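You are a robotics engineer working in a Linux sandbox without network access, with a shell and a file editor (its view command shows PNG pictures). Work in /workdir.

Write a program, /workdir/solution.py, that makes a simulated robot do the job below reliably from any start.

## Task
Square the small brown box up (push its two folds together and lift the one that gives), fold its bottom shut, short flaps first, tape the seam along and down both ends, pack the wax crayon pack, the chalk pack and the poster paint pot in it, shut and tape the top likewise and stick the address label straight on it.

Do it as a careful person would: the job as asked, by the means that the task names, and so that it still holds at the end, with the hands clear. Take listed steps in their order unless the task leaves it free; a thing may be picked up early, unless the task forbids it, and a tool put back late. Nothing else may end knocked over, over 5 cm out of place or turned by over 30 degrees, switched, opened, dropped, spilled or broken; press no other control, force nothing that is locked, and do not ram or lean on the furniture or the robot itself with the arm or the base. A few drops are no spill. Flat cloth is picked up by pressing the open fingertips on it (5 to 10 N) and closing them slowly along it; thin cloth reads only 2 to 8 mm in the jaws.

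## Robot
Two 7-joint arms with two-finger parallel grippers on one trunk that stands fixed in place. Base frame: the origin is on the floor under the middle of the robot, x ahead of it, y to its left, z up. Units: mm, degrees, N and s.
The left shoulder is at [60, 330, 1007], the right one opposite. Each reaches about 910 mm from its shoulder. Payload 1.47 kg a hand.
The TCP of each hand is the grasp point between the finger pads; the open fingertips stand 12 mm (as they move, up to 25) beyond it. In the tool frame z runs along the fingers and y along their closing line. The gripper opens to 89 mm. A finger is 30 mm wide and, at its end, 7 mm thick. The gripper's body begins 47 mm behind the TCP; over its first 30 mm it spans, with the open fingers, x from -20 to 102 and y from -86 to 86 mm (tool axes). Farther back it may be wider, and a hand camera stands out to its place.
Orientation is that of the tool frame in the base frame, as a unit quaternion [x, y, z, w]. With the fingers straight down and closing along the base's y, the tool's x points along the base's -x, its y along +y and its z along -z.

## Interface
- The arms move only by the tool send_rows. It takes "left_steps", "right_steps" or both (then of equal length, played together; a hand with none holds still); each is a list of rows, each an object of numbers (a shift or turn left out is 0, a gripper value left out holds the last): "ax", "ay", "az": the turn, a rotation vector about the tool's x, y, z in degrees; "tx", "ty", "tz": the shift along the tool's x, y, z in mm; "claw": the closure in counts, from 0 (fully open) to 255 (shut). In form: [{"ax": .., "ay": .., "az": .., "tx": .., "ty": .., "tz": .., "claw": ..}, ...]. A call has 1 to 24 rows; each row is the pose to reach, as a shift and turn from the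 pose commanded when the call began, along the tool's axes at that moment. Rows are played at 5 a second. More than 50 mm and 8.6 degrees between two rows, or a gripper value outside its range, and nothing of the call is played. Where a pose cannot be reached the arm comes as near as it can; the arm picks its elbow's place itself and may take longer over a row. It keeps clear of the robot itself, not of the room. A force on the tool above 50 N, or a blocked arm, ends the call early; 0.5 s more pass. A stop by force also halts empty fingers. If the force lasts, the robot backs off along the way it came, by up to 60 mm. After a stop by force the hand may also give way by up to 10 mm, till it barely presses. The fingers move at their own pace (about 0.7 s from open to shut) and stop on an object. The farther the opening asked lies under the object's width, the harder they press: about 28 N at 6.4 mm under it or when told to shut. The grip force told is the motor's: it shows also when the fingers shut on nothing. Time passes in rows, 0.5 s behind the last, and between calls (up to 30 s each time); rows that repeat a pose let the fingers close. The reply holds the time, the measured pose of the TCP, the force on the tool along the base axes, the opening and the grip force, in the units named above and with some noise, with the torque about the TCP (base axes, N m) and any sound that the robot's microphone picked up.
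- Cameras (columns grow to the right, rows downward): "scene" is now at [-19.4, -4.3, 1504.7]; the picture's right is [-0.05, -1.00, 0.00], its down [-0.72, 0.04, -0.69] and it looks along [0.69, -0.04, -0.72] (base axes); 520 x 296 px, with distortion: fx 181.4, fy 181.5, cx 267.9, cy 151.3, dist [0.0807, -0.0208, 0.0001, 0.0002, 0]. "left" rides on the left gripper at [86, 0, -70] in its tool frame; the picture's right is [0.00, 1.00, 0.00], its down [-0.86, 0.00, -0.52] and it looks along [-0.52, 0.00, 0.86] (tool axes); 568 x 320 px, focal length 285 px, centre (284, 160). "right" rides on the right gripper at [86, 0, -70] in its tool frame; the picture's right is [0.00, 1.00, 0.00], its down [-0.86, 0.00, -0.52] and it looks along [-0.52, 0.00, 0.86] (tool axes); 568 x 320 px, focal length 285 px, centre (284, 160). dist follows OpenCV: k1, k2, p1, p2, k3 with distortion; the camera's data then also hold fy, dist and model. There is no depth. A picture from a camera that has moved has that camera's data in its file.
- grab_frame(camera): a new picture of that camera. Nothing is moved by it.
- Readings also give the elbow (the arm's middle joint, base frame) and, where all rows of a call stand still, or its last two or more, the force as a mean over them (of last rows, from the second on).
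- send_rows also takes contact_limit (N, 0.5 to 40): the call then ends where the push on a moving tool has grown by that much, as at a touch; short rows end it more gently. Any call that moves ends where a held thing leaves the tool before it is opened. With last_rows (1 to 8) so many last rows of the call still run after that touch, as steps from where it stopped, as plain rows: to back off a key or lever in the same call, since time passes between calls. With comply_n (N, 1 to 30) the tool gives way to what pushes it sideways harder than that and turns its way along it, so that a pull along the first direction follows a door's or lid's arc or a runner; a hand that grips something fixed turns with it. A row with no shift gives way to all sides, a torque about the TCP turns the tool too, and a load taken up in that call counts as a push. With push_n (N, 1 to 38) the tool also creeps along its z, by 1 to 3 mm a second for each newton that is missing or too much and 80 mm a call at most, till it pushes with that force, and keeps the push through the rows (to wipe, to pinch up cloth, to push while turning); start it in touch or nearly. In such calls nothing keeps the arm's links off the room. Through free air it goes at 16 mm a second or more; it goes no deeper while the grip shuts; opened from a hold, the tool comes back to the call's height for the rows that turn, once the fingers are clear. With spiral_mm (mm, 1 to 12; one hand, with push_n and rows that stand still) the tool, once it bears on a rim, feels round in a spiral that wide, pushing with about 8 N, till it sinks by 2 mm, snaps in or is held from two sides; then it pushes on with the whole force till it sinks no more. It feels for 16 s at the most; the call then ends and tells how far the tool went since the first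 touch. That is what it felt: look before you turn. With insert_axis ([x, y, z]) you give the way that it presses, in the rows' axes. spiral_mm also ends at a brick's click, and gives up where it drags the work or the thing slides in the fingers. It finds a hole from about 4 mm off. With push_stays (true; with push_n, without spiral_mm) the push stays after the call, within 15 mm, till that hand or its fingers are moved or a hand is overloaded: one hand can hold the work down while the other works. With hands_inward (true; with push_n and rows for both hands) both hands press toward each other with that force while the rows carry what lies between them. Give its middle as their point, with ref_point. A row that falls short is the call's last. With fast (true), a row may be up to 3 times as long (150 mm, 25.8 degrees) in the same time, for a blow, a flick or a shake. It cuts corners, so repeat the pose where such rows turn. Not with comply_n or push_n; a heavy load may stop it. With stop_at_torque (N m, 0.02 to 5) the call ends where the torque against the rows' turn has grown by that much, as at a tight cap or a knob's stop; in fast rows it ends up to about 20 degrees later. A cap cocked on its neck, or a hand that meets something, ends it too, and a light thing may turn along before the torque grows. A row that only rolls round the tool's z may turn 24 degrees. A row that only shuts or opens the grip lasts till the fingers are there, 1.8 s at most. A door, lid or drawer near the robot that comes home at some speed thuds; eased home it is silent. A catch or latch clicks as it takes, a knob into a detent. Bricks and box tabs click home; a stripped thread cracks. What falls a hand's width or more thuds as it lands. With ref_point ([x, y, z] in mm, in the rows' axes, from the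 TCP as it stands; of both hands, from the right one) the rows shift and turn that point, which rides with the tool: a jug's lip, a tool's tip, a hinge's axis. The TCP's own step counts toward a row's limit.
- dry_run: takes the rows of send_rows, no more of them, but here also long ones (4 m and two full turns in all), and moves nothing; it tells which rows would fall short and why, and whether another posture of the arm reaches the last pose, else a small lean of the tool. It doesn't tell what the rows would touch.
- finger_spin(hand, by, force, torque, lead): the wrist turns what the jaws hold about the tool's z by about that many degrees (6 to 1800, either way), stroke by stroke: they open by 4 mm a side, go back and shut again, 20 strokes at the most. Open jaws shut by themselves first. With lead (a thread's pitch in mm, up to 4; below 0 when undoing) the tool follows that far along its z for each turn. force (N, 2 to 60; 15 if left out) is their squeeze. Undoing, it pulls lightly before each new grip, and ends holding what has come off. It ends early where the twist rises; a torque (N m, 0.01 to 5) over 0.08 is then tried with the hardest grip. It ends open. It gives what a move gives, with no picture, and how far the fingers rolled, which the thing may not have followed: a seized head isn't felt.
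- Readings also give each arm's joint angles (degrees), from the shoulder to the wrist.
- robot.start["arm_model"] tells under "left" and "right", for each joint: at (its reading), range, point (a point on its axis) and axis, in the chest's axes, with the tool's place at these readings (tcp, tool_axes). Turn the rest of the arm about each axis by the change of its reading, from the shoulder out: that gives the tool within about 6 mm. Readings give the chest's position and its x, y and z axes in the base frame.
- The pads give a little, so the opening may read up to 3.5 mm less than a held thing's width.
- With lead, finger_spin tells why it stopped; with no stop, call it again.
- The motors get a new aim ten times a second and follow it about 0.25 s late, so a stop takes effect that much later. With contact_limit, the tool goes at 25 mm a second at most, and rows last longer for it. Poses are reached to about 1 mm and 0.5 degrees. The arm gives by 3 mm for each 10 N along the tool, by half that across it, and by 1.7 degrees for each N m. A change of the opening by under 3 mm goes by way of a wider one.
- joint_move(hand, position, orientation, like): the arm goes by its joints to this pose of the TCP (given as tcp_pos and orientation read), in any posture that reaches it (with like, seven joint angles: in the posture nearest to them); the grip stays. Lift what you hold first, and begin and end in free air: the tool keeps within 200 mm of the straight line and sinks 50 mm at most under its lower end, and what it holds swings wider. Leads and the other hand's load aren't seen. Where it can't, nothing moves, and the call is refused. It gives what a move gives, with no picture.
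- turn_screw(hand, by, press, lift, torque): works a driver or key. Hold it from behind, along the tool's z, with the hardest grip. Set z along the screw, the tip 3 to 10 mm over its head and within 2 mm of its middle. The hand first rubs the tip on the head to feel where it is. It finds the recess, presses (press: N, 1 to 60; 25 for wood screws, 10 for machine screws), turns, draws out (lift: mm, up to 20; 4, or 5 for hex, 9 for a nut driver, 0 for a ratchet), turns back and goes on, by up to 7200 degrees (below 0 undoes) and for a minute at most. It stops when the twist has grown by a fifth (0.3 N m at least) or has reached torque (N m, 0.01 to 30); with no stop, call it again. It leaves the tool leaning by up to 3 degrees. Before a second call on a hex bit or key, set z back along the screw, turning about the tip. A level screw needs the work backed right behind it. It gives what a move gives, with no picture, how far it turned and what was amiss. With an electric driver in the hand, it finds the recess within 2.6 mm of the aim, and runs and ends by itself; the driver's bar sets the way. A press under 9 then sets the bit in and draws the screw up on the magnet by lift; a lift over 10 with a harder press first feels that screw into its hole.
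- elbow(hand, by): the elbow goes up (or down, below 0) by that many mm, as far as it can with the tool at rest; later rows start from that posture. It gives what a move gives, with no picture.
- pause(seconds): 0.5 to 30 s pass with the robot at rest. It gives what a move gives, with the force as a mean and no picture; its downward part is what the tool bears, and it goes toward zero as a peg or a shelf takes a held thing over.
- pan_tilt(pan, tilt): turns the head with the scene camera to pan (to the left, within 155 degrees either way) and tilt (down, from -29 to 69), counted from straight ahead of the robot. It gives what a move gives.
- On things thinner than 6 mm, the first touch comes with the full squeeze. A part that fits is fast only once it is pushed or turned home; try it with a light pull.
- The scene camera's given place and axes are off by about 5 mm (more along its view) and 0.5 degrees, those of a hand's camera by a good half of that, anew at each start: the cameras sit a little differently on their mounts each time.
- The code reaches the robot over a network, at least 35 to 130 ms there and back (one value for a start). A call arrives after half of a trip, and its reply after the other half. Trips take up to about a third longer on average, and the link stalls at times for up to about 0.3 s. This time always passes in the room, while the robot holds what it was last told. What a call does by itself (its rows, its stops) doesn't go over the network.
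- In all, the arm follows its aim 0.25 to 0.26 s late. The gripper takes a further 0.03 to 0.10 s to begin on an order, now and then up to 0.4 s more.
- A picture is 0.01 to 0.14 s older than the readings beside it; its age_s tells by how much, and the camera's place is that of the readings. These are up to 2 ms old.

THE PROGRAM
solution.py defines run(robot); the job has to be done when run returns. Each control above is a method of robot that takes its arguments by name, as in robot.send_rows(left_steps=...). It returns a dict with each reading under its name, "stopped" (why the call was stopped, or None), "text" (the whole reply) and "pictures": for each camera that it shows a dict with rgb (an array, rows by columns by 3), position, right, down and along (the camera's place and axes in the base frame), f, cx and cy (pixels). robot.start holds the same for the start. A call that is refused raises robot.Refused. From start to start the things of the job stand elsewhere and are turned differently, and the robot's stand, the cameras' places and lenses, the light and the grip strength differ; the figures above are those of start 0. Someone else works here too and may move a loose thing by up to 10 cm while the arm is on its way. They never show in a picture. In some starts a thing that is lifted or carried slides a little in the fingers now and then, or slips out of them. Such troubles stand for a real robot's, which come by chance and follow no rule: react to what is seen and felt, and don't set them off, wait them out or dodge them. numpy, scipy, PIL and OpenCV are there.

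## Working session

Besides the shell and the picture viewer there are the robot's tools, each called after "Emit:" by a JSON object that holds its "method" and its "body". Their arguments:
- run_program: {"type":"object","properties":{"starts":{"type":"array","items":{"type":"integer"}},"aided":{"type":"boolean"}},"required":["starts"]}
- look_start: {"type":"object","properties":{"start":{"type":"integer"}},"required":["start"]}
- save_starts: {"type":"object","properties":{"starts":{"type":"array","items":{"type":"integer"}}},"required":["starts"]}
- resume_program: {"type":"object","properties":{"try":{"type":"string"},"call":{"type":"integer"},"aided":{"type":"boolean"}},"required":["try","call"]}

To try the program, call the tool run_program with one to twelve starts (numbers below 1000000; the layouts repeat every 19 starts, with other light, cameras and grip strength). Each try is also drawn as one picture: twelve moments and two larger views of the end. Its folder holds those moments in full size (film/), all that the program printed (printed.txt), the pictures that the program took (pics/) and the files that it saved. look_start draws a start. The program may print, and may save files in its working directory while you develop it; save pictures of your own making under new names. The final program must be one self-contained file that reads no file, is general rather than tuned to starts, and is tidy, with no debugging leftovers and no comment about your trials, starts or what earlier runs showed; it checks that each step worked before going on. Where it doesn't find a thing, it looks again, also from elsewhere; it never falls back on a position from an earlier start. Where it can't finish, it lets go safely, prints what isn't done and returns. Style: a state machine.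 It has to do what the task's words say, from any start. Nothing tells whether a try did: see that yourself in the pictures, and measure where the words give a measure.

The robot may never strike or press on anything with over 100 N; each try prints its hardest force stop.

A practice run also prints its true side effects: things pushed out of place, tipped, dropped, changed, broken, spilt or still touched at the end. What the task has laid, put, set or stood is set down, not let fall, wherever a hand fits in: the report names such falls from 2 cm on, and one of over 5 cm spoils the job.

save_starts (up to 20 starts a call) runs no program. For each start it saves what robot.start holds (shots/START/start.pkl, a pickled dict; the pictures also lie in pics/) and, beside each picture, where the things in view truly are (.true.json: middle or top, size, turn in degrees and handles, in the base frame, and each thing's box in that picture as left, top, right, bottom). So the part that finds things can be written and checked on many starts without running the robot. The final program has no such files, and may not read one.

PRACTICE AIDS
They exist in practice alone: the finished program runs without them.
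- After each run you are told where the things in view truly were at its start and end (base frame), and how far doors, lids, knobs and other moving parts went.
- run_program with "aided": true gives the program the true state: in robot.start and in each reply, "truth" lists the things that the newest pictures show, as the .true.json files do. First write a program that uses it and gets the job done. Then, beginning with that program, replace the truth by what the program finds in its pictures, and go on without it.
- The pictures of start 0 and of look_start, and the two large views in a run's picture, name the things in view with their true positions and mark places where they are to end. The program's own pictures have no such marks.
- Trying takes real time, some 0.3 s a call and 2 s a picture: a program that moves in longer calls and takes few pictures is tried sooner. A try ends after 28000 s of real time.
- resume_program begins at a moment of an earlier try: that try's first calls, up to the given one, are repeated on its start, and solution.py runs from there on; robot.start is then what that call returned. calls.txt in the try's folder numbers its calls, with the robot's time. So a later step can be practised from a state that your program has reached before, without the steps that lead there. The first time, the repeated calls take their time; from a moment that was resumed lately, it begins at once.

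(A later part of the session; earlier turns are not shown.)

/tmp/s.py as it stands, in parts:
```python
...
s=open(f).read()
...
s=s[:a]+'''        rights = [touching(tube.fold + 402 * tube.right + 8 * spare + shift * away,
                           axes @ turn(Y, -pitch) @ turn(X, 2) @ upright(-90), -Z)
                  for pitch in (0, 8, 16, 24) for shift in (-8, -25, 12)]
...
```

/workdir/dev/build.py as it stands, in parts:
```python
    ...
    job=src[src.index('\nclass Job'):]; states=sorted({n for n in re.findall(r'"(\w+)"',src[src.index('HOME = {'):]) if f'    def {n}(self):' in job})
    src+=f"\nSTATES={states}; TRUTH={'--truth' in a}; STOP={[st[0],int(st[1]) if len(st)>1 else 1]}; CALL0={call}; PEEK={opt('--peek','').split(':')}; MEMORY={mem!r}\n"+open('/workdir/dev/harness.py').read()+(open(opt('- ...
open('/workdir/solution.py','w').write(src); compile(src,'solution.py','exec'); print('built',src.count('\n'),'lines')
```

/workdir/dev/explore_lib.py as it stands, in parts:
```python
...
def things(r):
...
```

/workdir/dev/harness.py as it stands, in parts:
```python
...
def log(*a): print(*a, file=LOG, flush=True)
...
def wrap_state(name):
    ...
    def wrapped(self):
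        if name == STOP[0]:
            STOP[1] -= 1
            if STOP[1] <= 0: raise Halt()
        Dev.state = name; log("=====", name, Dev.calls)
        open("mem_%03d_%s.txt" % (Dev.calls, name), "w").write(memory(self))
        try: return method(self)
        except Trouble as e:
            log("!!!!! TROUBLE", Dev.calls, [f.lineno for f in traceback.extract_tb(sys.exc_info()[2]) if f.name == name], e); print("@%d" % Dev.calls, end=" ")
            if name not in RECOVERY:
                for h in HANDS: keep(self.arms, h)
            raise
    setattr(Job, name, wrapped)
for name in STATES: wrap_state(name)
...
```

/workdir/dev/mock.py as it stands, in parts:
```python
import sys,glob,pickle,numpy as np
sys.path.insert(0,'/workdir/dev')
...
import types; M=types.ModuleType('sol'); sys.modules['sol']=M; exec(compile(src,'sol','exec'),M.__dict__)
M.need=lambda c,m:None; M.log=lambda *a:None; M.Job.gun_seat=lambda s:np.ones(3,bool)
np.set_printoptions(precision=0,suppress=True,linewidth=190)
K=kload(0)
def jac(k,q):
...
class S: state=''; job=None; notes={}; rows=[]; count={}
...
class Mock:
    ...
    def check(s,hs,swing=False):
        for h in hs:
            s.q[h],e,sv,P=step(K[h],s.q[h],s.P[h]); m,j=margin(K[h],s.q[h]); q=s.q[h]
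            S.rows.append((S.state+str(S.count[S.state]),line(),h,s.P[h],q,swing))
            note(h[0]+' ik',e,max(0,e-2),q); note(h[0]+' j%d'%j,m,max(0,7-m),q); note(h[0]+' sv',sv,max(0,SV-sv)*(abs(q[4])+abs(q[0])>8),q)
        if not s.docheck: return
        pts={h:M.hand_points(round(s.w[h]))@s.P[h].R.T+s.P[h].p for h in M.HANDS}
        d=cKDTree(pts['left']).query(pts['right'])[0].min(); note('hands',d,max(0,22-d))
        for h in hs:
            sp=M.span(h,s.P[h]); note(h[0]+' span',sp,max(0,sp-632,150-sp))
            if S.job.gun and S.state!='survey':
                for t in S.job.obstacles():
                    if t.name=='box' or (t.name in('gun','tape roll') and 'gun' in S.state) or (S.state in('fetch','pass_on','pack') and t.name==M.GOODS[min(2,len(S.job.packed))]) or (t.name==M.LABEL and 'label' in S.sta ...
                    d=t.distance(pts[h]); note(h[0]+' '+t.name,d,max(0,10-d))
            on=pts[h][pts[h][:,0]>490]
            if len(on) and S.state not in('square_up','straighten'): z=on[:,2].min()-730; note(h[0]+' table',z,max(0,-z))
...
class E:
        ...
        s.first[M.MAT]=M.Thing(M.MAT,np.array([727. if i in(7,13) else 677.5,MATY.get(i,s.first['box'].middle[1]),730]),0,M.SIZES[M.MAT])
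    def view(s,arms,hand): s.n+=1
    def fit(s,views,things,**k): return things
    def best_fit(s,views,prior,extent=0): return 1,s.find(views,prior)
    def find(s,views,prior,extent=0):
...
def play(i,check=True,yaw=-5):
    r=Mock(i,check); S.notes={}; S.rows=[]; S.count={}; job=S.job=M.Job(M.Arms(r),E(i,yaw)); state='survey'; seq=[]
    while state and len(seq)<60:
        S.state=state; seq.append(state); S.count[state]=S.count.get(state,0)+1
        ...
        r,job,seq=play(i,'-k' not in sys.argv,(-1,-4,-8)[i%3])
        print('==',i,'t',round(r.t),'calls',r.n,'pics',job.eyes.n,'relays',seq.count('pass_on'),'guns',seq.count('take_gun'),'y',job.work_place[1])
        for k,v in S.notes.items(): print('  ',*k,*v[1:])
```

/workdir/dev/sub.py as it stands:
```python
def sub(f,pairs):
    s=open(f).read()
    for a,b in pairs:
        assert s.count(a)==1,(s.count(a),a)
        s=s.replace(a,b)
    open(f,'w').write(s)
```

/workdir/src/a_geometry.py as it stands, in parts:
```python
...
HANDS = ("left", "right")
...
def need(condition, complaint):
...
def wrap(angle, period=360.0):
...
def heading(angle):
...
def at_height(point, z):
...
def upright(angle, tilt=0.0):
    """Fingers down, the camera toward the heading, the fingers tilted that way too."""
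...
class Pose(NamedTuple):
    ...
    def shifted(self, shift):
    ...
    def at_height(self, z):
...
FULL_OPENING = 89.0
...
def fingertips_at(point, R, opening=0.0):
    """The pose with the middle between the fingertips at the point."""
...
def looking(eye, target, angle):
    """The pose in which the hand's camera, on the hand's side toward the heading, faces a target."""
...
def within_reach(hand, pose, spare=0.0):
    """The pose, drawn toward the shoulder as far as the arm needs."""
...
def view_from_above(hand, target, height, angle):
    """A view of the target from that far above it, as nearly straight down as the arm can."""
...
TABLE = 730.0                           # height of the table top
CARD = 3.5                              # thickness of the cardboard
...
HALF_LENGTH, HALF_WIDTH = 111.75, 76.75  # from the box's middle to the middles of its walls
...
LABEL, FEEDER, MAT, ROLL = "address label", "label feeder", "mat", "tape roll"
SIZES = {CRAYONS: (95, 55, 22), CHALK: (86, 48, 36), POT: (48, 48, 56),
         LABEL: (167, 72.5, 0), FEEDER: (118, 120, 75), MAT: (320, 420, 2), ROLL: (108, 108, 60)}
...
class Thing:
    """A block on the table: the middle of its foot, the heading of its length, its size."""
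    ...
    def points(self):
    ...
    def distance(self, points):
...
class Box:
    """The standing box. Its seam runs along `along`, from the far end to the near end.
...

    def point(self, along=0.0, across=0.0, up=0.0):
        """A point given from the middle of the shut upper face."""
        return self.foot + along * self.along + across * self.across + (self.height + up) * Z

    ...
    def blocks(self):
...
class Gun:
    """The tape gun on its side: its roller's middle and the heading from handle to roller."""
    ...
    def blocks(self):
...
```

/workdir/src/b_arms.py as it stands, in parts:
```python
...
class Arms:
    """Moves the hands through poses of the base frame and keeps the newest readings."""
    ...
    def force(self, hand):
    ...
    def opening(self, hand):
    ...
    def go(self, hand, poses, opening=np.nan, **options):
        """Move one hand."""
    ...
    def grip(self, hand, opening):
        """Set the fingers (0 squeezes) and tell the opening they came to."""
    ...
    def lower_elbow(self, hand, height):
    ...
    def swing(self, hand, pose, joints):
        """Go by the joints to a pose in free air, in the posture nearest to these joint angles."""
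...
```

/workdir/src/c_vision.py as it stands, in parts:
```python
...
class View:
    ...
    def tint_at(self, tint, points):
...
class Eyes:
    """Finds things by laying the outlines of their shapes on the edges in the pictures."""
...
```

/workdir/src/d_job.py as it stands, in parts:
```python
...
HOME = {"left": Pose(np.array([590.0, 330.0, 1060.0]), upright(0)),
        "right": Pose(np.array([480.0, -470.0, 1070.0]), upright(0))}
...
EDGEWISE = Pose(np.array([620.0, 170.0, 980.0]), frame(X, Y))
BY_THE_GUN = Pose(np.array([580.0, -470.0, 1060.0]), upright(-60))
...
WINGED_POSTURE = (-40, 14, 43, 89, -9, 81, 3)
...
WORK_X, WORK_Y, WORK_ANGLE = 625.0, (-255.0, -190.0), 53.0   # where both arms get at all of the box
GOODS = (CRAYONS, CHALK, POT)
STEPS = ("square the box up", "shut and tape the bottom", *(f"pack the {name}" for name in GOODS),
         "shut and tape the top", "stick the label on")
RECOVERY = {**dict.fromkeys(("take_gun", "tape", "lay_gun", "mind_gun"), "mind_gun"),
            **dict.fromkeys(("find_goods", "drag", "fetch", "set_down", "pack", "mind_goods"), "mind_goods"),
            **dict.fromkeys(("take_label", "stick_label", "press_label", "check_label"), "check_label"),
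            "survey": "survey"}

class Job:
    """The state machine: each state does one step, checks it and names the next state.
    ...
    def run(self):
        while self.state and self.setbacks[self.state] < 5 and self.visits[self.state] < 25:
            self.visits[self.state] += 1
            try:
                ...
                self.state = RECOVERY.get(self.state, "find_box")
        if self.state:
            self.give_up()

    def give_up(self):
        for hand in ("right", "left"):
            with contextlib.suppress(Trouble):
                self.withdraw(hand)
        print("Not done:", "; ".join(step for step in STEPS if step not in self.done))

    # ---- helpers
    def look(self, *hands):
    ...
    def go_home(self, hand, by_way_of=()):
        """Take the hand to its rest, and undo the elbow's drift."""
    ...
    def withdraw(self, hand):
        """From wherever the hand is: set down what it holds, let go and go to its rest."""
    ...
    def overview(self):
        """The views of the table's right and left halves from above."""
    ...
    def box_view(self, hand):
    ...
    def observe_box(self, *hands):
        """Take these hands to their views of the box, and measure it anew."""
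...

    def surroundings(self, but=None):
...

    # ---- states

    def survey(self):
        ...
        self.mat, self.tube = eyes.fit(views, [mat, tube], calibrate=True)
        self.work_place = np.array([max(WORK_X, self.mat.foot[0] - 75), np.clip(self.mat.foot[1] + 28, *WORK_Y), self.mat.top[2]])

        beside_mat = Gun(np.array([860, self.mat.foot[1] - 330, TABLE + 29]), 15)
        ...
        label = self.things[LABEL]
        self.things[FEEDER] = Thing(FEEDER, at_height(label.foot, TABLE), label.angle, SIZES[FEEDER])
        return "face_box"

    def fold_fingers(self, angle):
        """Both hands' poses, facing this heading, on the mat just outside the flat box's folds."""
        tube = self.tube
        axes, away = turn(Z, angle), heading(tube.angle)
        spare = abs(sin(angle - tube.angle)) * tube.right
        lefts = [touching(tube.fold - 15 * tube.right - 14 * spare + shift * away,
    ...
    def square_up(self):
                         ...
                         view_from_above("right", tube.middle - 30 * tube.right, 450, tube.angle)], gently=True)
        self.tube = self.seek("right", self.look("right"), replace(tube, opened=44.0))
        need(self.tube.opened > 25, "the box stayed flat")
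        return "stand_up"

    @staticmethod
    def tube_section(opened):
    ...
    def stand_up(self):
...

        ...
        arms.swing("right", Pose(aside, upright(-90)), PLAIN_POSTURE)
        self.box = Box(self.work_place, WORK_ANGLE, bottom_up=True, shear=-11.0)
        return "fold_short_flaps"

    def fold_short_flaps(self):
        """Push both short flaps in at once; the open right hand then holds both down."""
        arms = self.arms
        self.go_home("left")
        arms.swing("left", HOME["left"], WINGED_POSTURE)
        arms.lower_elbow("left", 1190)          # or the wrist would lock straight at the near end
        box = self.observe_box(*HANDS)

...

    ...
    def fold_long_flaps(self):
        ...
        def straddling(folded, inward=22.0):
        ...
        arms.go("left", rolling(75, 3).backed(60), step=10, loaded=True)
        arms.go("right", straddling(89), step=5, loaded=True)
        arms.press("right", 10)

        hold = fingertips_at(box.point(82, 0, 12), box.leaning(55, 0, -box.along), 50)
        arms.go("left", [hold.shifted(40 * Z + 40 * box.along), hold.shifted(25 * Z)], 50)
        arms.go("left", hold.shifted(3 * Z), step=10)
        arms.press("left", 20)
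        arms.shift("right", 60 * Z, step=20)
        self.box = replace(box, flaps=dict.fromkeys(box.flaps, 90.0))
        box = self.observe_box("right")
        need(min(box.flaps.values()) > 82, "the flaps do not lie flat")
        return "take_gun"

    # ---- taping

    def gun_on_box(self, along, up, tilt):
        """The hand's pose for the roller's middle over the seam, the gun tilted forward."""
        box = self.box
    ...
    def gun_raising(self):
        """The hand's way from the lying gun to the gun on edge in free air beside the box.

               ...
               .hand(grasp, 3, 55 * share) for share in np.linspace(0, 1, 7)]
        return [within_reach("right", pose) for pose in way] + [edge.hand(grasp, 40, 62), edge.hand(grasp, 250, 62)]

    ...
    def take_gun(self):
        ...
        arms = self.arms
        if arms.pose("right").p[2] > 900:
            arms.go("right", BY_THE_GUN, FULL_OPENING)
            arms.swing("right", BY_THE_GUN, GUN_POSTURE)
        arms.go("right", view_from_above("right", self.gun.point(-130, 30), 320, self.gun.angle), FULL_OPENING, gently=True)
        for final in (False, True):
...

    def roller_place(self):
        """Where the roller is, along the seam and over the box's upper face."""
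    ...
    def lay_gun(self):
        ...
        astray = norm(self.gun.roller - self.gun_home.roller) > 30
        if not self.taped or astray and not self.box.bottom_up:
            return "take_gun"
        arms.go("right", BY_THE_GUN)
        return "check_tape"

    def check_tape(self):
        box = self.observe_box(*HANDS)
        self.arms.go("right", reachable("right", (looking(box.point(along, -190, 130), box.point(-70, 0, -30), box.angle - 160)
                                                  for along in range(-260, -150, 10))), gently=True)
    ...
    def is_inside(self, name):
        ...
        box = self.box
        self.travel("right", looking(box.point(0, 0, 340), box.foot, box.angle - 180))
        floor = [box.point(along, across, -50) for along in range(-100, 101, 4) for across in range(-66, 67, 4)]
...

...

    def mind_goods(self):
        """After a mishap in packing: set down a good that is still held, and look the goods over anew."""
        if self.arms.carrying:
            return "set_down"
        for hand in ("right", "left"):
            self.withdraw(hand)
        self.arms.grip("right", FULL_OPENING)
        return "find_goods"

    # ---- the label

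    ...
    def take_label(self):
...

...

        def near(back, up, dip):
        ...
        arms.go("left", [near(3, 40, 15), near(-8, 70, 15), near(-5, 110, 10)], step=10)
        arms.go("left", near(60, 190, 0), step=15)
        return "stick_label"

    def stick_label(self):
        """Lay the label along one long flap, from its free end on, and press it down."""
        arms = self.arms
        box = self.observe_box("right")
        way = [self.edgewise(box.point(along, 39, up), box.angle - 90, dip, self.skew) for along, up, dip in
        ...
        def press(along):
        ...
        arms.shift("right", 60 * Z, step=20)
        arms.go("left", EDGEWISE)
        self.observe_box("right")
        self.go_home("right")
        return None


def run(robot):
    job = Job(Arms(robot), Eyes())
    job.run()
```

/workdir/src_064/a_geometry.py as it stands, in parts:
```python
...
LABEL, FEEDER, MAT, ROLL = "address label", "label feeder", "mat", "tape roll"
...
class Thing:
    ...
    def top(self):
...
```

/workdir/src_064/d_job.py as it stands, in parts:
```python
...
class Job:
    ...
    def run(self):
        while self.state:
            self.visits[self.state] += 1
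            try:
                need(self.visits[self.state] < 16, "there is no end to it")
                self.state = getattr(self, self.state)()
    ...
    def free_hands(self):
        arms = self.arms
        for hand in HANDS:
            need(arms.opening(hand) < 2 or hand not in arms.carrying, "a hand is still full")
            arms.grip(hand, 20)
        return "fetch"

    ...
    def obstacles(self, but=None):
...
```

```bash
cd /workdir && dev/py - <<'E'
import sys; sys.path.insert(0,'dev')
from sub import sub
sub('src/d_job.py',[
('''            **dict.fromkeys(("take_label", "stick_label", "press_label", "check_label"), "check_label"),
            "survey": "survey"}''','''            **dict.fromkeys(("take_label", "stick_label", "mind_label"), "mind_label"),
            "survey": "survey", "check_label": "give_up"}'''),
('''        while self.state and self.setbacks[self.state] < 5 and self.visits[self.state] < 25:
            self.visits''','''        while self.state:
            if self.setbacks[self.state] >= 5 or self.visits[self.state] >= 25:
                self.state = "give_up"
            self.visits'''),
('''        if self.state:
            self.give_up()

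    def give_up(self):
        for hand in ("right", "left"):
            with contextlib.suppress(Trouble):
                self.withdraw(hand)
        print("Not done:", "; ".join(step for step in STEPS if step not in self.done))
''',''),
('''        self.box = Box(self.work_place, WORK_ANGLE, bottom_up=True, shear=-11.0)
''','''        self.box = Box(self.work_place, WORK_ANGLE, bottom_up=True, shear=-11.0)
        self.done.add("square the box up")
'''),
('''        arms.go("right", straddling(89), step=5, loaded=True)
        arms.press("right", 10)

        hold =''','''        arms.go("right", straddling(89), step=5, loaded=True)
        return "hold_flaps"

    def shut_again(self):
        """Push down folded flaps that have sprung up."""
        self.ready_left_arm()
        box = self.observe_box(*HANDS)
        pose = fingertips_at(box.point(-10), upright(box.angle - 90), 74)
        self.arms.go("right", pose.shifted(110 * Z), 74)
        need(not self.arms.go("right", pose.shifted(5 * Z), touch=30), "a flap jammed")
        return "hold_flaps"

    def hold_flaps(self):
        """The left hand takes the shut flaps over from the right one."""
        arms, box = self.arms, self.box
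        arms.press("right", 10)
        hold ='''),
('''        self.box = replace(box, flaps=dict.fromkeys(box.flaps, 90.0))
        box = self.observe_box("right")
        need(min(box.flaps.values()) > 82, "the flaps do not lie flat")
        return "take_gun"
''','''        self.box = box.folded(90, 90)
        return "check_flaps"

    def check_flaps(self):
        """See that the box is held shut, and where it stands."""
        box = self.observe_box("right")
        need(self.arms.force("left")[2] > 8, "the left hand does not hold the flaps")
        need(self.arms.pose("left").p[2] < box.point()[2] + 35, "the flaps do not lie flat")
        return "take_gun"
'''),
('''    def fold_short_flaps(self):
        """Push both short flaps in at once; the open right hand then holds both down."""
        arms = self.arms
        self.go_home("left")
        arms.swing("left", HOME["left"], WINGED_POSTURE)
        arms.lower_elbow("left", 1190)          # or the wrist would lock straight at the near end
''','''    # ---- folding

    def ready_left_arm(self):
        """With the elbow out and low, the wrist does not lock straight at the box's near end."""
        self.go_home("left")
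        self.arms.swing("left", HOME["left"], WINGED_POSTURE)
        self.arms.lower_elbow("left", 1190)

    def fold_short_flaps(self):
        """Push both short flaps in at once; the open right hand then holds both down."""
        arms = self.arms
        self.ready_left_arm()
'''),
('''        if arms.pose("right").p[2] > 900:
            arms.go("right", self.gun_raising()[::-1], step=20, swing=4)
        else:
''','''        aloft = arms.pose("right").p[2] > 900
        if aloft:
            arms.go("right", self.gun_raising()[::-1], step=20, swing=4)
        else:
'''),
('''        if not self.taped or astray and not self.box.bottom_up:
            return "take_gun"
        arms.go("right", BY_THE_GUN)
        return "check_tape"

    def check_tape(self):
        box = self.observe_box(*HANDS)
''','''        if astray and not self.box.bottom_up if self.taped else not aloft:
            return "take_gun"
        arms.go("right", BY_THE_GUN)
        return "check_tape" if self.taped else "check_flaps"

    def check_tape(self):
        """See that the tape runs along the seam and down both ends."""
        box = self.observe_box(*HANDS)
'''),
('''        self.look("right")
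        self.arms.go("right", self.box_view("right"))
        self.go_home("left")
        return "turn_over" if box.bottom_up else "take_label"
''','''        near, far = self.look(*HANDS)
        self.arms.go("right", self.box_view("right"))
        self.go_home("left")

        def covered(view, along, up):
            seam, beside = (np.nanmedian(view.tint_at("brown", [box.point(along, across, up) for across in strip]))
                            for strip in ((-8, -4, 0, 4, 8), (-55, -45, 45, 55)))
            return seam - beside > 0.4

        end = HALF_LENGTH + CARD / 2
        self.taped = covered(far, -end, -28) and covered(near, end, -28) and all(covered(near, along, 0) for along in (-90, 0, 90))
        need(self.taped, "the tape does not run all the way")
        self.done.add("shut and tape the " + ("bottom" if box.bottom_up else "top"))
        return "turn_over" if box.bottom_up else "take_label"
'''),
('''        arms.go("left", near(60, 190, 0), step=15)
        return "stick_label"
''','''        arms.go("left", near(60, 190, 0), step=15)
        arms.go("right", looking(self.box.point(0, -150, 330), label.foot, self.box.angle - 180), gently=True)
        support = self.eyes.support(self.look("right"), label)
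        log("EXP feeder", support)
        need(support < 0.6, "the label stayed on the feeder")
        return "stick_label"
'''),
('''        arms.go("left", EDGEWISE)
        self.observe_box("right")
        self.go_home("right")
        return None
''','''        arms.go("left", EDGEWISE)
        return "check_label"

    def check_label(self):
        """See that the label lies straight on the box."""
        box = self.observe_box("right")
        label = self.eyes.find(self.look("right"), Thing(LABEL, box.point(0, 39), box.angle + 90, SIZES[LABEL]), (60, 60))
        self.go_home("right")
        if not label:
            return "mind_label"
        need(abs(wrap(label.angle - box.angle, 90)) < 6, "the label is askew")
        return None

    # ---- after a mishap

    def find_box(self):
        """Clear the hands, see what shape the box is in, and go on from there."""
        box, tube = self.box, self.tube
        for hand in ("right", "left"):
            self.withdraw(hand)
        views = self.overview()[:1]
        self.arms.go("left", looking([540, 130, 1150], (box or tube).middle + 80 * Z, -75), gently=True)
        views += self.look("left")
        if not box:
            guesses = [("face_box", replace(tube, opened=2.0)), ("stand_up", replace(tube, opened=44.0)),
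                       ("stand_up", replace(tube, opened=72.0)), ("fold_short_flaps", Box(self.work_place, WORK_ANGLE, True, -11.0))]
        elif self.taped:
            guesses = [("check_tape", box)] + [("spread_flaps", Box(self.work_place, WORK_ANGLE, False))] * box.bottom_up
        else:
            guesses = [("fold_short_flaps" if box.bottom_up else "spread_flaps", box.folded(20, 0)),
                       ("shut_again", box.folded(70, 48)), ("shut_again", box.folded(90, 90))]
        fits = [(*self.eyes.best_fit(views, guess, (160, 160)), state) for state, guess in guesses]
        support, fit, state = max(fits, key=lambda fit: fit[0])
        need(support > 0.58, "the box is in no shape to go on with")
        if isinstance(fit, Tube):
            self.tube = fit
        else:
            self.box, self.taped = fit, state == "check_tape"
        self.go_home("left")
        return state

    def mind_gun(self):
        """Lay the gun down if it is still held; else look for it under the hand."""
        arms, pose = self.arms, self.arms.pose("right")
        if "right" in arms.carrying:
            if self.box.blocks()[1].distance(pose.p[None]) < 180:
                along, up = self.roller_place()
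                pose = pose.shifted(10 * np.sign(along) * self.box.along)
                arms.go("right", [pose, pose.shifted(max(0, 60 - up) * Z), self.gun_on_box(0, 80, 10)], step=15)
            return "lay_gun"
        if pose.p[2] > TABLE + 60 and arms.opening("right") < 10:
            self.gun = Gun(at_height(pose.p, TABLE + 29) + 178 * heading(-15), -15)
        self.withdraw("right")
        return "take_gun"

    def mind_goods(self):
        """Set down a good that is still held, and look the goods over anew."""
        if self.arms.carrying:
            return "set_down"
        for hand in ("right", "left"):
            self.withdraw(hand)
        self.arms.grip("right", FULL_OPENING)
        return "find_goods"

    def mind_label(self):
        for hand in ("right", "left"):
            self.withdraw(hand)
        return "take_label"

    def give_up(self):
        for hand in ("right", "left"):
            with contextlib.suppress(Trouble):
                self.withdraw(hand)
        print("Not done:", "; ".join(step for step in STEPS if step not in self.done))
        return None
'''),
('''    def mind_goods(self):
        """After a mishap in packing: set down a good that is still held, and look the goods over anew."""
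        if self.arms.carrying:
            return "set_down"
        for hand in ("right", "left"):
            self.withdraw(hand)
        self.arms.grip("right", FULL_OPENING)
        return "find_goods"

''',''),
('''    job = Job(Arms(robot), Eyes())
    job.run()''','''    Job(Arms(robot), Eyes()).run()'''),
('    # ---- states\n','    # ---- squaring up\n'),
])
sub('src/a_geometry.py',[('''    def point(self, along=0.0, across=0.0, up=0.0):
''','''    def folded(self, short, long):
        return replace(self, flaps={"far": short, "near": short, "left": long, "right": long})

    def point(self, along=0.0, across=0.0, up=0.0):
''')])
sub('dev/mock.py',[
('S.job.obstacles():','S.job.surroundings().obstacles:'),
("if t.name=='box' or","if (t.name in('walls','flaps') and S.state not in('fetch','set_down','drag','find_goods')) or"),
("(S.state in('fetch','pass_on','pack') and t.name==M.GOODS[min(2,len(S.job.packed))])","(S.state in('fetch','set_down','pack','drag') and t.name==S.job.plan.good.name)"),
("M.Job.gun_seat=lambda s:np.ones(3,bool)","M.Job.gun_seat=lambda s:np.ones(3,bool)\nclass V:\n    def tint_at(s,t,p): return np.arange(len(p))*9./len(p)*(len(p)!=4)"),
("def view(s,arms,hand): s.n+=1","def view(s,arms,hand): s.n+=1; return V()"),
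("'relays',seq.count('pass_on')","'goods',''.join(x[0] for x in seq if x in('drag','set_down','pack'))"),
("len(seq)<60","len(seq)<80"),
])
sub('dev/harness.py',[("            if name not in RECOVERY:\n                for h in HANDS: keep(self.arms, h)\n","            for h in HANDS:\n                with contextlib.suppress(Trouble): keep(self.arms, h)\n")])
E
time dev/py dev/mock.py 1 9 17 2>&1 | grep -v "r table\|r gun" | cut -c1-150
```

```text
== 1 t 966 calls 377 pics 60 goods sppp guns 4 y -255.0
   fold_short_flaps1 hands 20 L1203 
   tape1 r span 646 L1333 
   tape1 r sv 10 L1333 [-42.  68.   3.  27.  71. 127.  18.]
   lay_gun2 r span 651 L1377 
   lay_gun2 r sv 0 L1386 [-18.  59. -88.  -1.  88. 133.  43.]
   lay_gun2 r ik 53 L1386 [-18.  59. -88.  -1.  88. 133.  43.]
   lay_gun2 r j4 2 L1377 [-42.  87.  25.  -1.  32. 131. -11.]
   check_tape1 r ik 58 L1391 [-10.  54. -90.  -1.  91. 138.  98.]
   check_tape1 r j4 2 L1391 [-18.  59. -88.  -1.  89. 133.  44.]
   check_tape1 r sv 0 L1391 [ -5.  51. -90.  -1.  91. 140. 128.]
   turn_over1 r ik 81 L1448 [ -5.  59. -92.  -1.  92. 138. 123.]
   turn_over1 r j4 2 L1427 [ -4.  54. -86.  -1.  87. 139. 129.]
   turn_over1 r sv 0 L1435 [-20.  59. -91.  -1.  91. 136.  68.]
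   turn_over1 l table -1 L1432 
   turn_over1 l sv 17 L1446 [-38.   8.  45. 133.  27. -19. -27.]
   spread_flaps1 r ik 92 L1461 [  6.  86. -92.  -1.  92. 115.  44.]
   spread_flaps1 r j4 2 L1458 [ -4.  60. -92.  -1.  92. 138. 117.]
   spread_flaps1 r sv 0 L1463 [  6.  75. -92.  -1.  92. 123.  44.]
   find_goods1 r ik 100 L1502 [ -9.  53. -95.  -1.  94. 122.  12.]
   find_goods1 r j4 2 L1497 [  6.  67. -91.  -1.  92. 127.  44.]
   find_goods1 r sv 0 L1497 [  5.  66. -91.  -1.  92. 128.  52.]
   fetch1 l walls 9 L1536 
   fetch1 l flaps 9 L1536 
   set_down1 l table -7 L1547 
   find_goods2 r ik 100 L1502 [ -9.  53. -95.  -1.  94. 122.  12.]
   find_goods2 r j4 2 L1497 [-13.  52. -88.  -1.  94. 119.  -9.]
   find_goods2 r sv 0 L1497 [-11.  53. -89.  -1.  92. 120.   1.]
   fetch2 r ik 98 L1528 [-13.  52. -88.  -1.  94. 119.  -9.]
   fetch2 r j4 2 L1528 [-13.  52. -88.  -1.  94. 119.  -9.]
   fetch2 r sv 0 L1538 [  25.   83.  -92.   -1.   92.  105. -124.]
   pack1 r ik 95 L1565 [  6.  88. -92.  -1.  92. 113.  14.]
   pack1 r j4 2 L1564 [  25.   78.  -92.   -1.   92.  109. -124.]
   pack1 r sv 0 L1573 [  6.  85. -92.  -1.  92. 116.  14.]
   find_goods3 r ik 54 L1492 [  4.  66. -91.  -1.  92. 126.  12.]
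   find_goods3 r j4 2 L1492 [  4.  66. -91.  -1.  92. 126.  12.]
   find_goods3 r sv 0 L1492 [  4.  66. -91.  -1.  92. 126.  16.]
   find_goods3 r span 697 L1492 
   find_goods4 r sv 5 L1497 [ 31.  39. -31.  52.   0. 109. 129.]
   find_goods4 r span 697 L1492 
   find_goods4 r ik 88 L1492 [ 45.  39. -46.  64.   2. 109. 124.]
   find_goods5 r sv 1 L1492 [ 19.  62. -33.   7.   7. 133. 128.]
   find_goods5 r span 697 L1492 
   find_goods5 r ik 44 L1492 [ 19.  62. -33.   7.   7. 133. 128.]
   fold_short_flaps2 hands 20 L1203 
   tape2 r span 648 L1333 
   tape2 r sv 1 L1333 [-41.  74.   2.  21.  75. 127.  25.]
   tape2 r tape roll -26 L1338 
   lay_gun3 r span 652 L1377 
   lay_gun3 r sv 7 L1377 [-49.  66.  25.  27.  34. 124. -13.]
   lay_gun3 r ik 5 L1377 [-48.  66.  26.  24.  34. 126. -11.]
   take_label1 l label feeder 2 L1602 
== 9 t 1005 calls 391 pics 64 goods sppsp guns 4 y -255.0
   fold_short_flaps1 hands 20 L1203 
   take_gun1 r span 640 L1310 
   lay_gun1 r span 640 L1379 
   tape1 r span 649 L1333 
   tape1 r sv 1 L1333 [-45.  74.  28.  21.  53. 122.  29.]
   lay_gun2 r span 651 L1377 
   lay_gun2 r sv 0 L1377 [-40.  96.  48.  -1.   1. 124. -21.]
   lay_gun2 r j4 2 L1377 [-41.  86.  52.  -1.   6. 131. -11.]
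   lay_gun2 r ik 53 L1386 [-12.  59.  87.  -1. -88. 133.  47.]
   check_tape1 r ik 56 L1391 [ -5.  55.  90.  -1. -91. 137.  91.]
   check_tape1 r j4 2 L1391 [-12.  59.  88.  -1. -88. 133.  48.]
   check_tape1 r sv 0 L1391 [  2.  52.  91.  -1. -91. 140. 128.]
   turn_over1 r ik 81 L1448 [  1.  59.  90.  -1. -91. 138. 127.]
   turn_over1 r j4 2 L1427 [  3.  53.  95.  -1. -96. 138. 130.]
   turn_over1 r sv 0 L1435 [ -3.  63.  91.  -1. -92. 133. 100.]
   turn_over1 l table -1 L1432 
   turn_over1 l sv 17 L1446 [-36.   8.  43. 133.  25. -19. -25.]
   spread_flaps1 r ik 92 L1461 [ 11.  86.  92.  -1. -92. 115.  47.]
   spread_flaps1 r j4 2 L1458 [  2.  60.  91.  -1. -91. 138. 121.]
   spread_flaps1 r sv 0 L1463 [ 11.  82.  92.  -1. -92. 118.  47.]
   find_goods1 r ik 100 L1502 [ -2.  53.  86.  -1. -90. 121.  15.]
   find_goods1 r j4 2 L1497 [ 12.  67.  92.  -1. -92. 127.  48.]
   find_goods1 r sv 0 L1497 [  3.  60.  92.  -1. -92. 137. 114.]
   fetch1 l chalk pack 8 L1536 
   fetch1 l flaps 7 L1536 
   set_down1 l table -7 L1547 
   find_goods2 r ik 100 L1502 [ -2.  53.  86.  -1. -90. 121.  15.]
   find_goods2 r j4 2 L1497 [ -6.  52.  93.  -1. -90. 119.  -5.]
   find_goods2 r sv 0 L1497 [  3.  57.  84.  -1. -92. 134.  96.]
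   fetch2 r ik 101 L1528 [  3.  53.  92.  -1. -93. 122.   2.]
   fetch2 r j4 2 L1528 [ -6.  52.  93.  -1. -90. 119.  -6.]
   fetch2 r sv 0 L1538 [ 44.  89.  92.  -1. -92.  94.  42.]
   pack1 r ik 95 L1565 [ 12.  88.  93.  -1. -92. 113.  18.]
   pack1 r j4 2 L1564 [ 44.  79.  92.  -1. -92. 104.  42.]
   pack1 r sv 0 L1565 [ 10.  75.  92.  -1. -92. 121.  16.]
   find_goods3 r ik 54 L1492 [ 10.  66.  91.  -1. -92. 126.  16.]
   find_goods3 r j4 2 L1492 [ 10.  66.  91.  -1. -92. 126.  16.]
   find_goods3 r sv 0 L1492 [ 11.  66.  92.  -1. -92. 126.  29.]
   find_goods3 r span 697 L1492 
   find_goods4 r sv 6 L1497 [ 22.  51. -25.  27.   0. 120. 130.]
   find_goods4 r span 697 L1492 
   find_goods4 r ik 38 L1492 [ 23.  60. -41.  13.  12. 133. 126.]
   find_goods6 r sv 7 L1492 [ 27.  52. -30.  28.   0. 119. 130.]
   find_goods6 r span 697 L1492 
   find_goods6 r ik 32 L1492 [ 27.  52. -30.  28.   0. 119. 130.]
   fold_short_flaps2 hands 20 L1203 
   tape2 r span 648 L1333 
   tape2 r sv 1 L1333 [-41.  74.   1.  21.  76. 127.  25.]
   tape2 r tape roll -26 L1338 
   lay_gun3 r span 652 L1377 
   lay_gun3 r sv 7 L1377 [-48.  66.  23.  27.  35. 125. -13.]
   lay_gun3 r ik 5 L1377 [-48.  66.  24.  24.  36. 126. -11.]
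   take_label1 l label feeder 6 L1602 
Traceback (most recent call last):
  File "/workdir/dev/mock.py", line 136, in play
    try: state=getattr(job,state)()
               ~~~~~~~~~~~~~~~~~~^^
  File "sol", line 1508, in find_goods
AttributeError: 'NoneType' object has no attribute 'hand'

== 17 t 609 calls 236 pics 40 goods psp guns 2 y -255.0
   fold_short_flaps1 hands 20 L1203 
   tape1 r span 642 L1333 
   tape1 r sv 21 L1333 [-43.  63.   1.  34.  68. 128.   8.]
   lay_gun2 r span 651 L1377 
   lay_gun2 r sv 0 L1386 [-18.  59. -88.  -1.  88. 133.  43.]
   lay_gun2 r ik 53 L1386 [-18.  59. -88.  -1.  88. 133.  43.]
   lay_gun2 r j4 2 L1377 [-42.  87.  25.  -1.  33. 131. -11.]
   check_tape1 r ik 60 L1391 [ -8.  53. -90.  -1.  91. 140. 112.]
   check_tape1 r j4 2 L1391 [-18.  59. -88.  -1.  89. 133.  44.]
   check_tape1 r sv 0 L1391 [ -4.  51. -90.  -1.  91. 141. 132.]
   turn_over1 r ik 81 L1448 [ -5.  59. -92.  -1.  92. 138. 123.]
   turn_over1 r j4 2 L1427 [ -3.  53. -86.  -1.  87. 139. 133.]
   turn_over1 r sv 0 L1440 [-21.  58. -92.  -1.  91. 136.  57.]
   turn_over1 l table -1 L1432 
   turn_over1 l sv 17 L1446 [-40.   8.  48. 132.  30. -19. -30.]
   spread_flaps1 r ik 92 L1461 [  6.  86. -92.  -1.  92. 115.  44.]
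   spread_flaps1 r j4 2 L1458 [ -4.  60. -92.  -1.  92. 138. 117.]
   spread_flaps1 r sv 0 L1463 [  6.  75. -92.  -1.  92. 123.  44.]
   find_goods1 r ik 100 L1502 [ -9.  53. -95.  -1.  94. 122.  12.]
   find_goods1 r j4 2 L1497 [  6.  67. -91.  -1.  92. 127.  44.]
   find_goods1 r sv 0 L1497 [  5.  66. -91.  -1.  92. 128.  52.]
   fetch1 r ik 99 L1528 [ -9.  53. -87.  -1.  93. 121. -14.]
   fetch1 r j4 2 L1528 [-13.  52. -88.  -1.  94. 119.  -9.]
   fetch1 r sv 0 L1538 [ 30.  88. -92.  -1.  92. 102. -57.]
   pack1 r ik 95 L1565 [  6.  88. -92.  -1.  92. 113.  14.]
   pack1 r j4 2 L1564 [ 30.  78. -92.  -1.  92. 110. -57.]
   pack1 r sv 0 L1565 [  4.  72. -92.  -1.  92. 123.  13.]
   find_goods2 r ik 54 L1492 [  4.  66. -91.  -1.  92. 126.  12.]
   find_goods2 r j4 2 L1492 [  4.  66. -91.  -1.  92. 126.  12.]
   find_goods2 r sv 0 L1492 [  4.  66. -91.  -1.  92. 126.  16.]
   find_goods2 r span 697 L1492 
   find_goods4 r sv 3 L1492 [ 26.  53. -30.  25.   0. 120. 130.]
   find_goods4 r span 697 L1492 
   find_goods4 r ik 32 L1492 [ 26.  53. -30.  25.   0. 120. 130.]
real	0m35.265s
user	0m34.903s
sys	0m0.116s
```

```bash
cd /workdir && dev/py - <<'E'
import sys; sys.path.insert(0,'dev')
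from sub import sub
sub('src/d_job.py',[
('''        return [within_reach("right", pose) for pose in way] + [edge.hand(grasp, 40, 62), edge.hand(grasp, 250, 62)]''',
'''        return [within_reach("right", pose) for pose in way + [edge.hand(grasp, 40, 65), edge.hand(grasp, 250, 70)]]'''),
('looking(box.point(0, 0, 340), box.foot, box.angle - 180)','view_from_above("right", box.foot, 420, box.angle - 90)'),
])
sub('dev/mock.py',[("        for k,v in S.notes.items(): print('  ',*k,*v[1:])","        N=[' '.join(map(str,[*k,*v[1:4 if '-v' in sys.argv else 3]])) for k,v in S.notes.items()]\n        print('   ','; '.join([n for n in N if not re.search('r table|r gun|hands 2|l table|tape2 r tape roll',n)][:14]))"),("import sys,glob","import re,sys,glob")])
E
dev/py dev/mock.py 17 "WORK_Y=(-275,-190)" 2>&1 | tail -3;  dev/py dev/mock.py 17 "WORK_Y=(-300,-190)" 2>&1 | tail -3; dev/py dev/mock.py 1 9 7
```

```text
== 17 t 1044 calls 406 pics 67 goods pspdsp guns 4 y -275.0
    stand_up1 r sv 21 L1159; turn_over1 l sv 18 L1446; drag1 l sv 9 L1516; drag1 l j6 3 L1522; drag1 l ik 25 L1522; find_goods5 l ik 25 L1501; find_goods5 l j6 3 L1501; tape2 r span 637 L1333; take_label1 l label feeder 6 L1602
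== 17 t 985 calls 385 pics 63 goods pspdp guns 4 y -300.0
    stand_up1 r sv 17 L1159; tape1 r span 635 L1333; tape1 l span 639 L1366; check_tape1 l span 636 L1391; turn_over1 l sv 18 L1446; tape2 r span 640 L1333; take_label1 l label feeder 6 L1602
== 1 t 960 calls 375 pics 60 goods sppp guns 4 y -255.0
    tape1 r span 632 L1333; turn_over1 l sv 17 L1446; fetch1 l walls 9 L1536; fetch1 l flaps 9 L1536; tape2 r span 634 L1333; take_label1 l label feeder 2 L1602
== 9 t 999 calls 388 pics 64 goods sppsp guns 4 y -255.0
    take_gun1 r span 640 L1310; lay_gun1 r span 640 L1379; tape1 r span 635 L1333; turn_over1 l sv 17 L1446; fetch1 l chalk pack 8 L1536; fetch1 l flaps 7 L1536; tape2 r span 634 L1333; take_label1 l label feeder 6 L1602
== 7 t 1061 calls 415 pics 70 goods spspsp guns 4 y -237.86058147591564
    tape1 r span 633 L1333; turn_over1 l sv 17 L1446; fetch1 l chalk pack 6 L1536; fetch4 r j1 1 L1528; fetch4 r sv 0 L1535; fetch4 r ik 24 L1528; pack2 r ik 17 L1564; pack2 r j1 1 L1564; pack2 r sv 0 L1564; fetch6 r j1 1 L1528; fetch6 r ik 24 L1528; fetch6 r sv 0 L1528; pack3 r j1 1 L1564; pack3 r sv 0 L1564
```

```bash
cd /workdir && dev/py - <<'E'
import sys; sys.path.insert(0,'dev')
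from sub import sub
sub('src/d_job.py',[
('''        self.go_home("left")
        right, left = self.overview()
''','''        for hand in HANDS:
            self.go_home(hand)
        right, left = self.overview()
'''),
('''        self.work_place = np.array([max(WORK_X, self.mat.foot[0] - 75), np.clip(self.mat.foot[1] + 28, *WORK_Y), self.mat.top[2]])
''',''),
('''SIZES[FEEDER])
        return "face_box"
''','''SIZES[FEEDER])

        best = np.array([max(WORK_X, self.mat.foot[0] - 75), np.clip(self.mat.foot[1] + 28, *WORK_Y), self.mat.top[2]])
        goods = np.vstack([self.things[name].points() for name in GOODS])
        self.work_place = max((best - shift * Y for shift in range(0, 31, 5)),
                              key=lambda place: min(20, Box(place, WORK_ANGLE, False).blocks()[0].distance(goods)))
        return "face_box"
'''),
])
E
(dev/py dev/mock.py 0 2 3 4 5 6 7 8 > /tmp/m1.txt 2>&1 &  dev/py dev/mock.py 10 11 12 13 14 15 16 17 18 > /tmp/m2.txt 2>&1; wait); cat /tmp/m1.txt /tmp/m2.txt | sed -E 's/(tape. r span 63. L[0-9]+|turn_over1 l sv 1[5-9] L[0-9]+|take_label1 l label feeder [0-9] L[0-9]+);? ?//g'
```

```text
== 0 t 1021 calls 396 pics 64 goods pspsp guns 4 y -234.81730376948684
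    
== 2 t 1021 calls 396 pics 64 goods sppsp guns 4 y -230.7146023568809
    square_up1 r span 641 L1113; 
== 3 t 1071 calls 414 pics 68 goods spspsp guns 4 y -235.98857713672936
    
== 4 t 1037 calls 402 pics 66 goods spspp guns 4 y -255.0
    straighten1 r tape roll 6 L1074; set_down1 l sv 17 L1550; 
== 5 t 1034 calls 402 pics 66 goods pspsp guns 4 y -230.60360721173197
    straighten1 l label feeder 10 L1074; 
== 6 t 1076 calls 413 pics 68 goods spspsp guns 4 y -255.0
    
== 7 t 1082 calls 421 pics 70 goods spspsp guns 4 y -237.86058147591564
    fetch1 l chalk pack 6 L1541; 
== 8 t 1073 calls 415 pics 68 goods psspsp guns 4 y -244.07662554463536
    fetch2 l label feeder 7 L1541; 
== 10 t 1014 calls 395 pics 64 goods spspp guns 4 y -232.0
    
== 11 t 975 calls 378 pics 60 goods pspp guns 4 y -255.0
    fetch2 l label feeder 6 L1541; 
== 12 t 1011 calls 395 pics 64 goods pspsp guns 4 y -190.0
    survey1 hands 13 L1012; turn_over1 l j6 5 L1435; 
== 13 t 1070 calls 415 pics 68 goods spspsp guns 4 y -248.95431202643215
    
== 14 t 1083 calls 420 pics 70 goods spspsp guns 4 y -255.0
    set_down1 l j7 3 L1550; set_down1 l ik 49 L1550; set_down1 l j5 1 L1555; set_down1 l sv 0 L1556; set_down1 l j6 1 L1556; find_goods2 l ik 23 L1506; find_goods2 l j6 1 L1506; find_goods2 l sv 0 L1506; 
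== 15 t 1069 calls 413 pics 68 goods spspsp guns 4 y -190.0
    survey1 hands 4 L1012; turn_over1 l j6 5 L1435; 
== 16 t 1016 calls 395 pics 64 goods sppsp guns 4 y -232.0
    set_down1 l chalk pack 5 L1553; 
== 17 t 1067 calls 412 pics 67 goods pspdsp guns 4 y -285.0
    stand_up1 r sv 20 L1163; set_down2 l j5 1 L1556; set_down2 l j6 1 L1556; set_down2 l sv 0 L1556; set_down2 l ik 23 L1556; find_goods6 l ik 23 L1506; find_goods6 l j6 1 L1506; find_goods6 l sv 0 L1506; 
== 18 t 1080 calls 414 pics 68 goods spspsp guns 4 y -255.0
    
```

```bash
cd /workdir && grep -rh -A4 "dry" runs/*/printed.txt 2>/dev/null | head -8 | cut -c1-400; grep -n "dry" dev/*.py | head -5; cat > solution.py <<'E'
def run(robot):
    for rows in ([dict(tx=-100),dict(tx=-100,tz=200,az=100)],[dict(tx=-100),dict(tx=-700),dict(az=170),dict(az=-20,ay=100)]):
        r=robot.dry_run(left_steps=rows)
        print({k:v for k,v in r.items() if k not in('pictures','truth')})
E
```

```text
(no output)
```

Emit:
{"method": "run_program", "body": {"starts": [0], "aided": true}}

```text
start 0: the program ran to its end; ended at 0 s after 2 calls; force stops 0; side effects: none; picture: runs/065_start0/film.png
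truly, at the start (base frame, mm): small brown box middle [693.0, -188.0, 734.0], turned -94.0 degrees; wax crayon pack middle [578.0, 16.0, 741.0], turned -89.0 degrees; small brown box inside top [649.0, -185.0, 810.0], turned -94.0 degrees; chalk pack middle [627.0, 155.0, 748.0], turned 70.0 degrees; poster paint pot middle [742.0, 216.0, 758.0], turned -159.0 degrees; address label middle [848.0, 35.0, 805.0], turned -92.0 degrees; small brown box front bottom flap middle [605.0, -181.0, 734.0], turned to 0.0 degrees (shut 90.0, open 0.0); small brown box left bottom flap middle [611.0, -147.0, 740.0], turned to 0.0 degrees (shut 90.0, open 0.0); small brown box back bottom flap middle [593.0, -331.0, 743.0], turned to 0.0 degrees (shut 90.0, open 0.0); small brown box right bottom flap middle [594.0, -366.0, 736.0], turned to -0.0 degrees (shut 90.0, open 0.0); small brown box left wall middle [696.0, -153.0, 740.0], turned to 2.0 degrees (shut 90.0, open 0.0); small brown box back wall middle [682.0, -338.0, 743.0], turned to 178.0 degrees (shut 90.0, open 0.0); small brown box left top flap middle [781.0, -160.0, 740.0], turned to 0.0 degrees (shut 90.0, open 0.0); small brown box front top flap middle [782.0, -195.0, 734.0], turned to 0.0 degrees (shut 90.0, open 0.0); small brown box back top flap middle [770.0, -345.0, 743.0], turned to 0.0 degrees (shut 90.0, open 0.0)
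truly, at the end (base frame, mm): small brown box middle [693.0, -188.0, 734.0], turned -94.0 degrees; wax crayon pack middle [578.0, 16.0, 741.0], turned -89.0 degrees; small brown box inside top [649.0, -185.0, 810.0], turned -94.0 degrees; chalk pack middle [627.0, 155.0, 748.0], turned 70.0 degrees; poster paint pot middle [742.0, 216.0, 758.0], turned -159.0 degrees; address label middle [848.0, 35.0, 805.0], turned -92.0 degrees; small brown box front bottom flap middle [605.0, -181.0, 734.0], turned to 0.0 degrees (shut 90.0, open 0.0); small brown box left bottom flap middle [611.0, -147.0, 740.0], turned to 0.0 degrees (shut 90.0, open 0.0); small brown box back bottom flap middle [593.0, -331.0, 743.0], turned to 0.0 degrees (shut 90.0, open 0.0); small brown box right bottom flap middle [594.0, -366.0, 736.0], turned to -0.0 degrees (shut 90.0, open 0.0); small brown box left wall middle [696.0, -153.0, 740.0], turned to 2.0 degrees (shut 90.0, open 0.0); small brown box back wall middle [682.0, -338.0, 743.0], turned to 178.0 degrees (shut 90.0, open 0.0); small brown box left top flap middle [781.0, -160.0, 740.0], turned to 0.0 degrees (shut 90.0, open 0.0); small brown box front top flap middle [782.0, -195.0, 734.0], turned to 0.0 degrees (shut 90.0, open 0.0); small brown box back top flap middle [770.0, -345.0, 743.0], turned to 0.0 degrees (shut 90.0, open 0.0)
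truly, parts that move: small brown box front bottom flap turns from 90 (shut) to 0 (open) degrees: 0 at the start, 0 to 0 on the way, 0 at the end; small brown box left bottom flap turns from 90 (shut) to 0 (open) degrees: 0 at the start, 0 to 0 on the way, 0 at the end; small brown box back bottom flap turns from 90 (shut) to 0 (open) degrees: 0 at the start, 0 to 0 on the way, 0 at the end; small brown box right bottom flap turns from 90 (shut) to 0 (open) degrees: -0 at the start, -0 to -0 on the way, -0 at the end; small brown box left wall turns from 90 (shut) to 0 (open) degrees: 2 at the start, 2 to 2 on the way, 2 at the end; small brown box back wall turns from 90 (shut) to 0 (open) degrees: 178 at the start, 178 to 178 on the way, 178 at the end; small brown box left top flap turns from 90 (shut) to 0 (open) degrees: 0 at the start, 0 to 0 on the way, 0 at the end; small brown box front top flap turns from 90 (shut) to 0 (open) degrees: 0 at the start, 0 to 0 on the way, 0 at the end
{'stopped': None, 'text': 'left hand would fall short: row 2 (row 2: joint 7 at its end (1 is at the shoulder); short by 48.0 mm and 26.0 degrees; another posture of the arm reaches the last pose)', 'left hand would fall short': 'row 2 (row 2: joint 7 at its end (1 is at the shoulder); short by 48.0 mm and 26.0 degrees; another posture of the arm reaches the last pose)'}
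{'stopped': None, 'text': 'left hand would fall short: row 2, 3, 4 (row 2: the arm is stretched; short by 427.0 mm and 0.0 degrees; another posture of the arm reaches the last pose)', 'left hand would fall short': 'row 2, 3, 4 (row 2: the arm is stretched; short by 427.0 mm and 0.0 degrees; another posture of the arm reaches the last pose)'}
```

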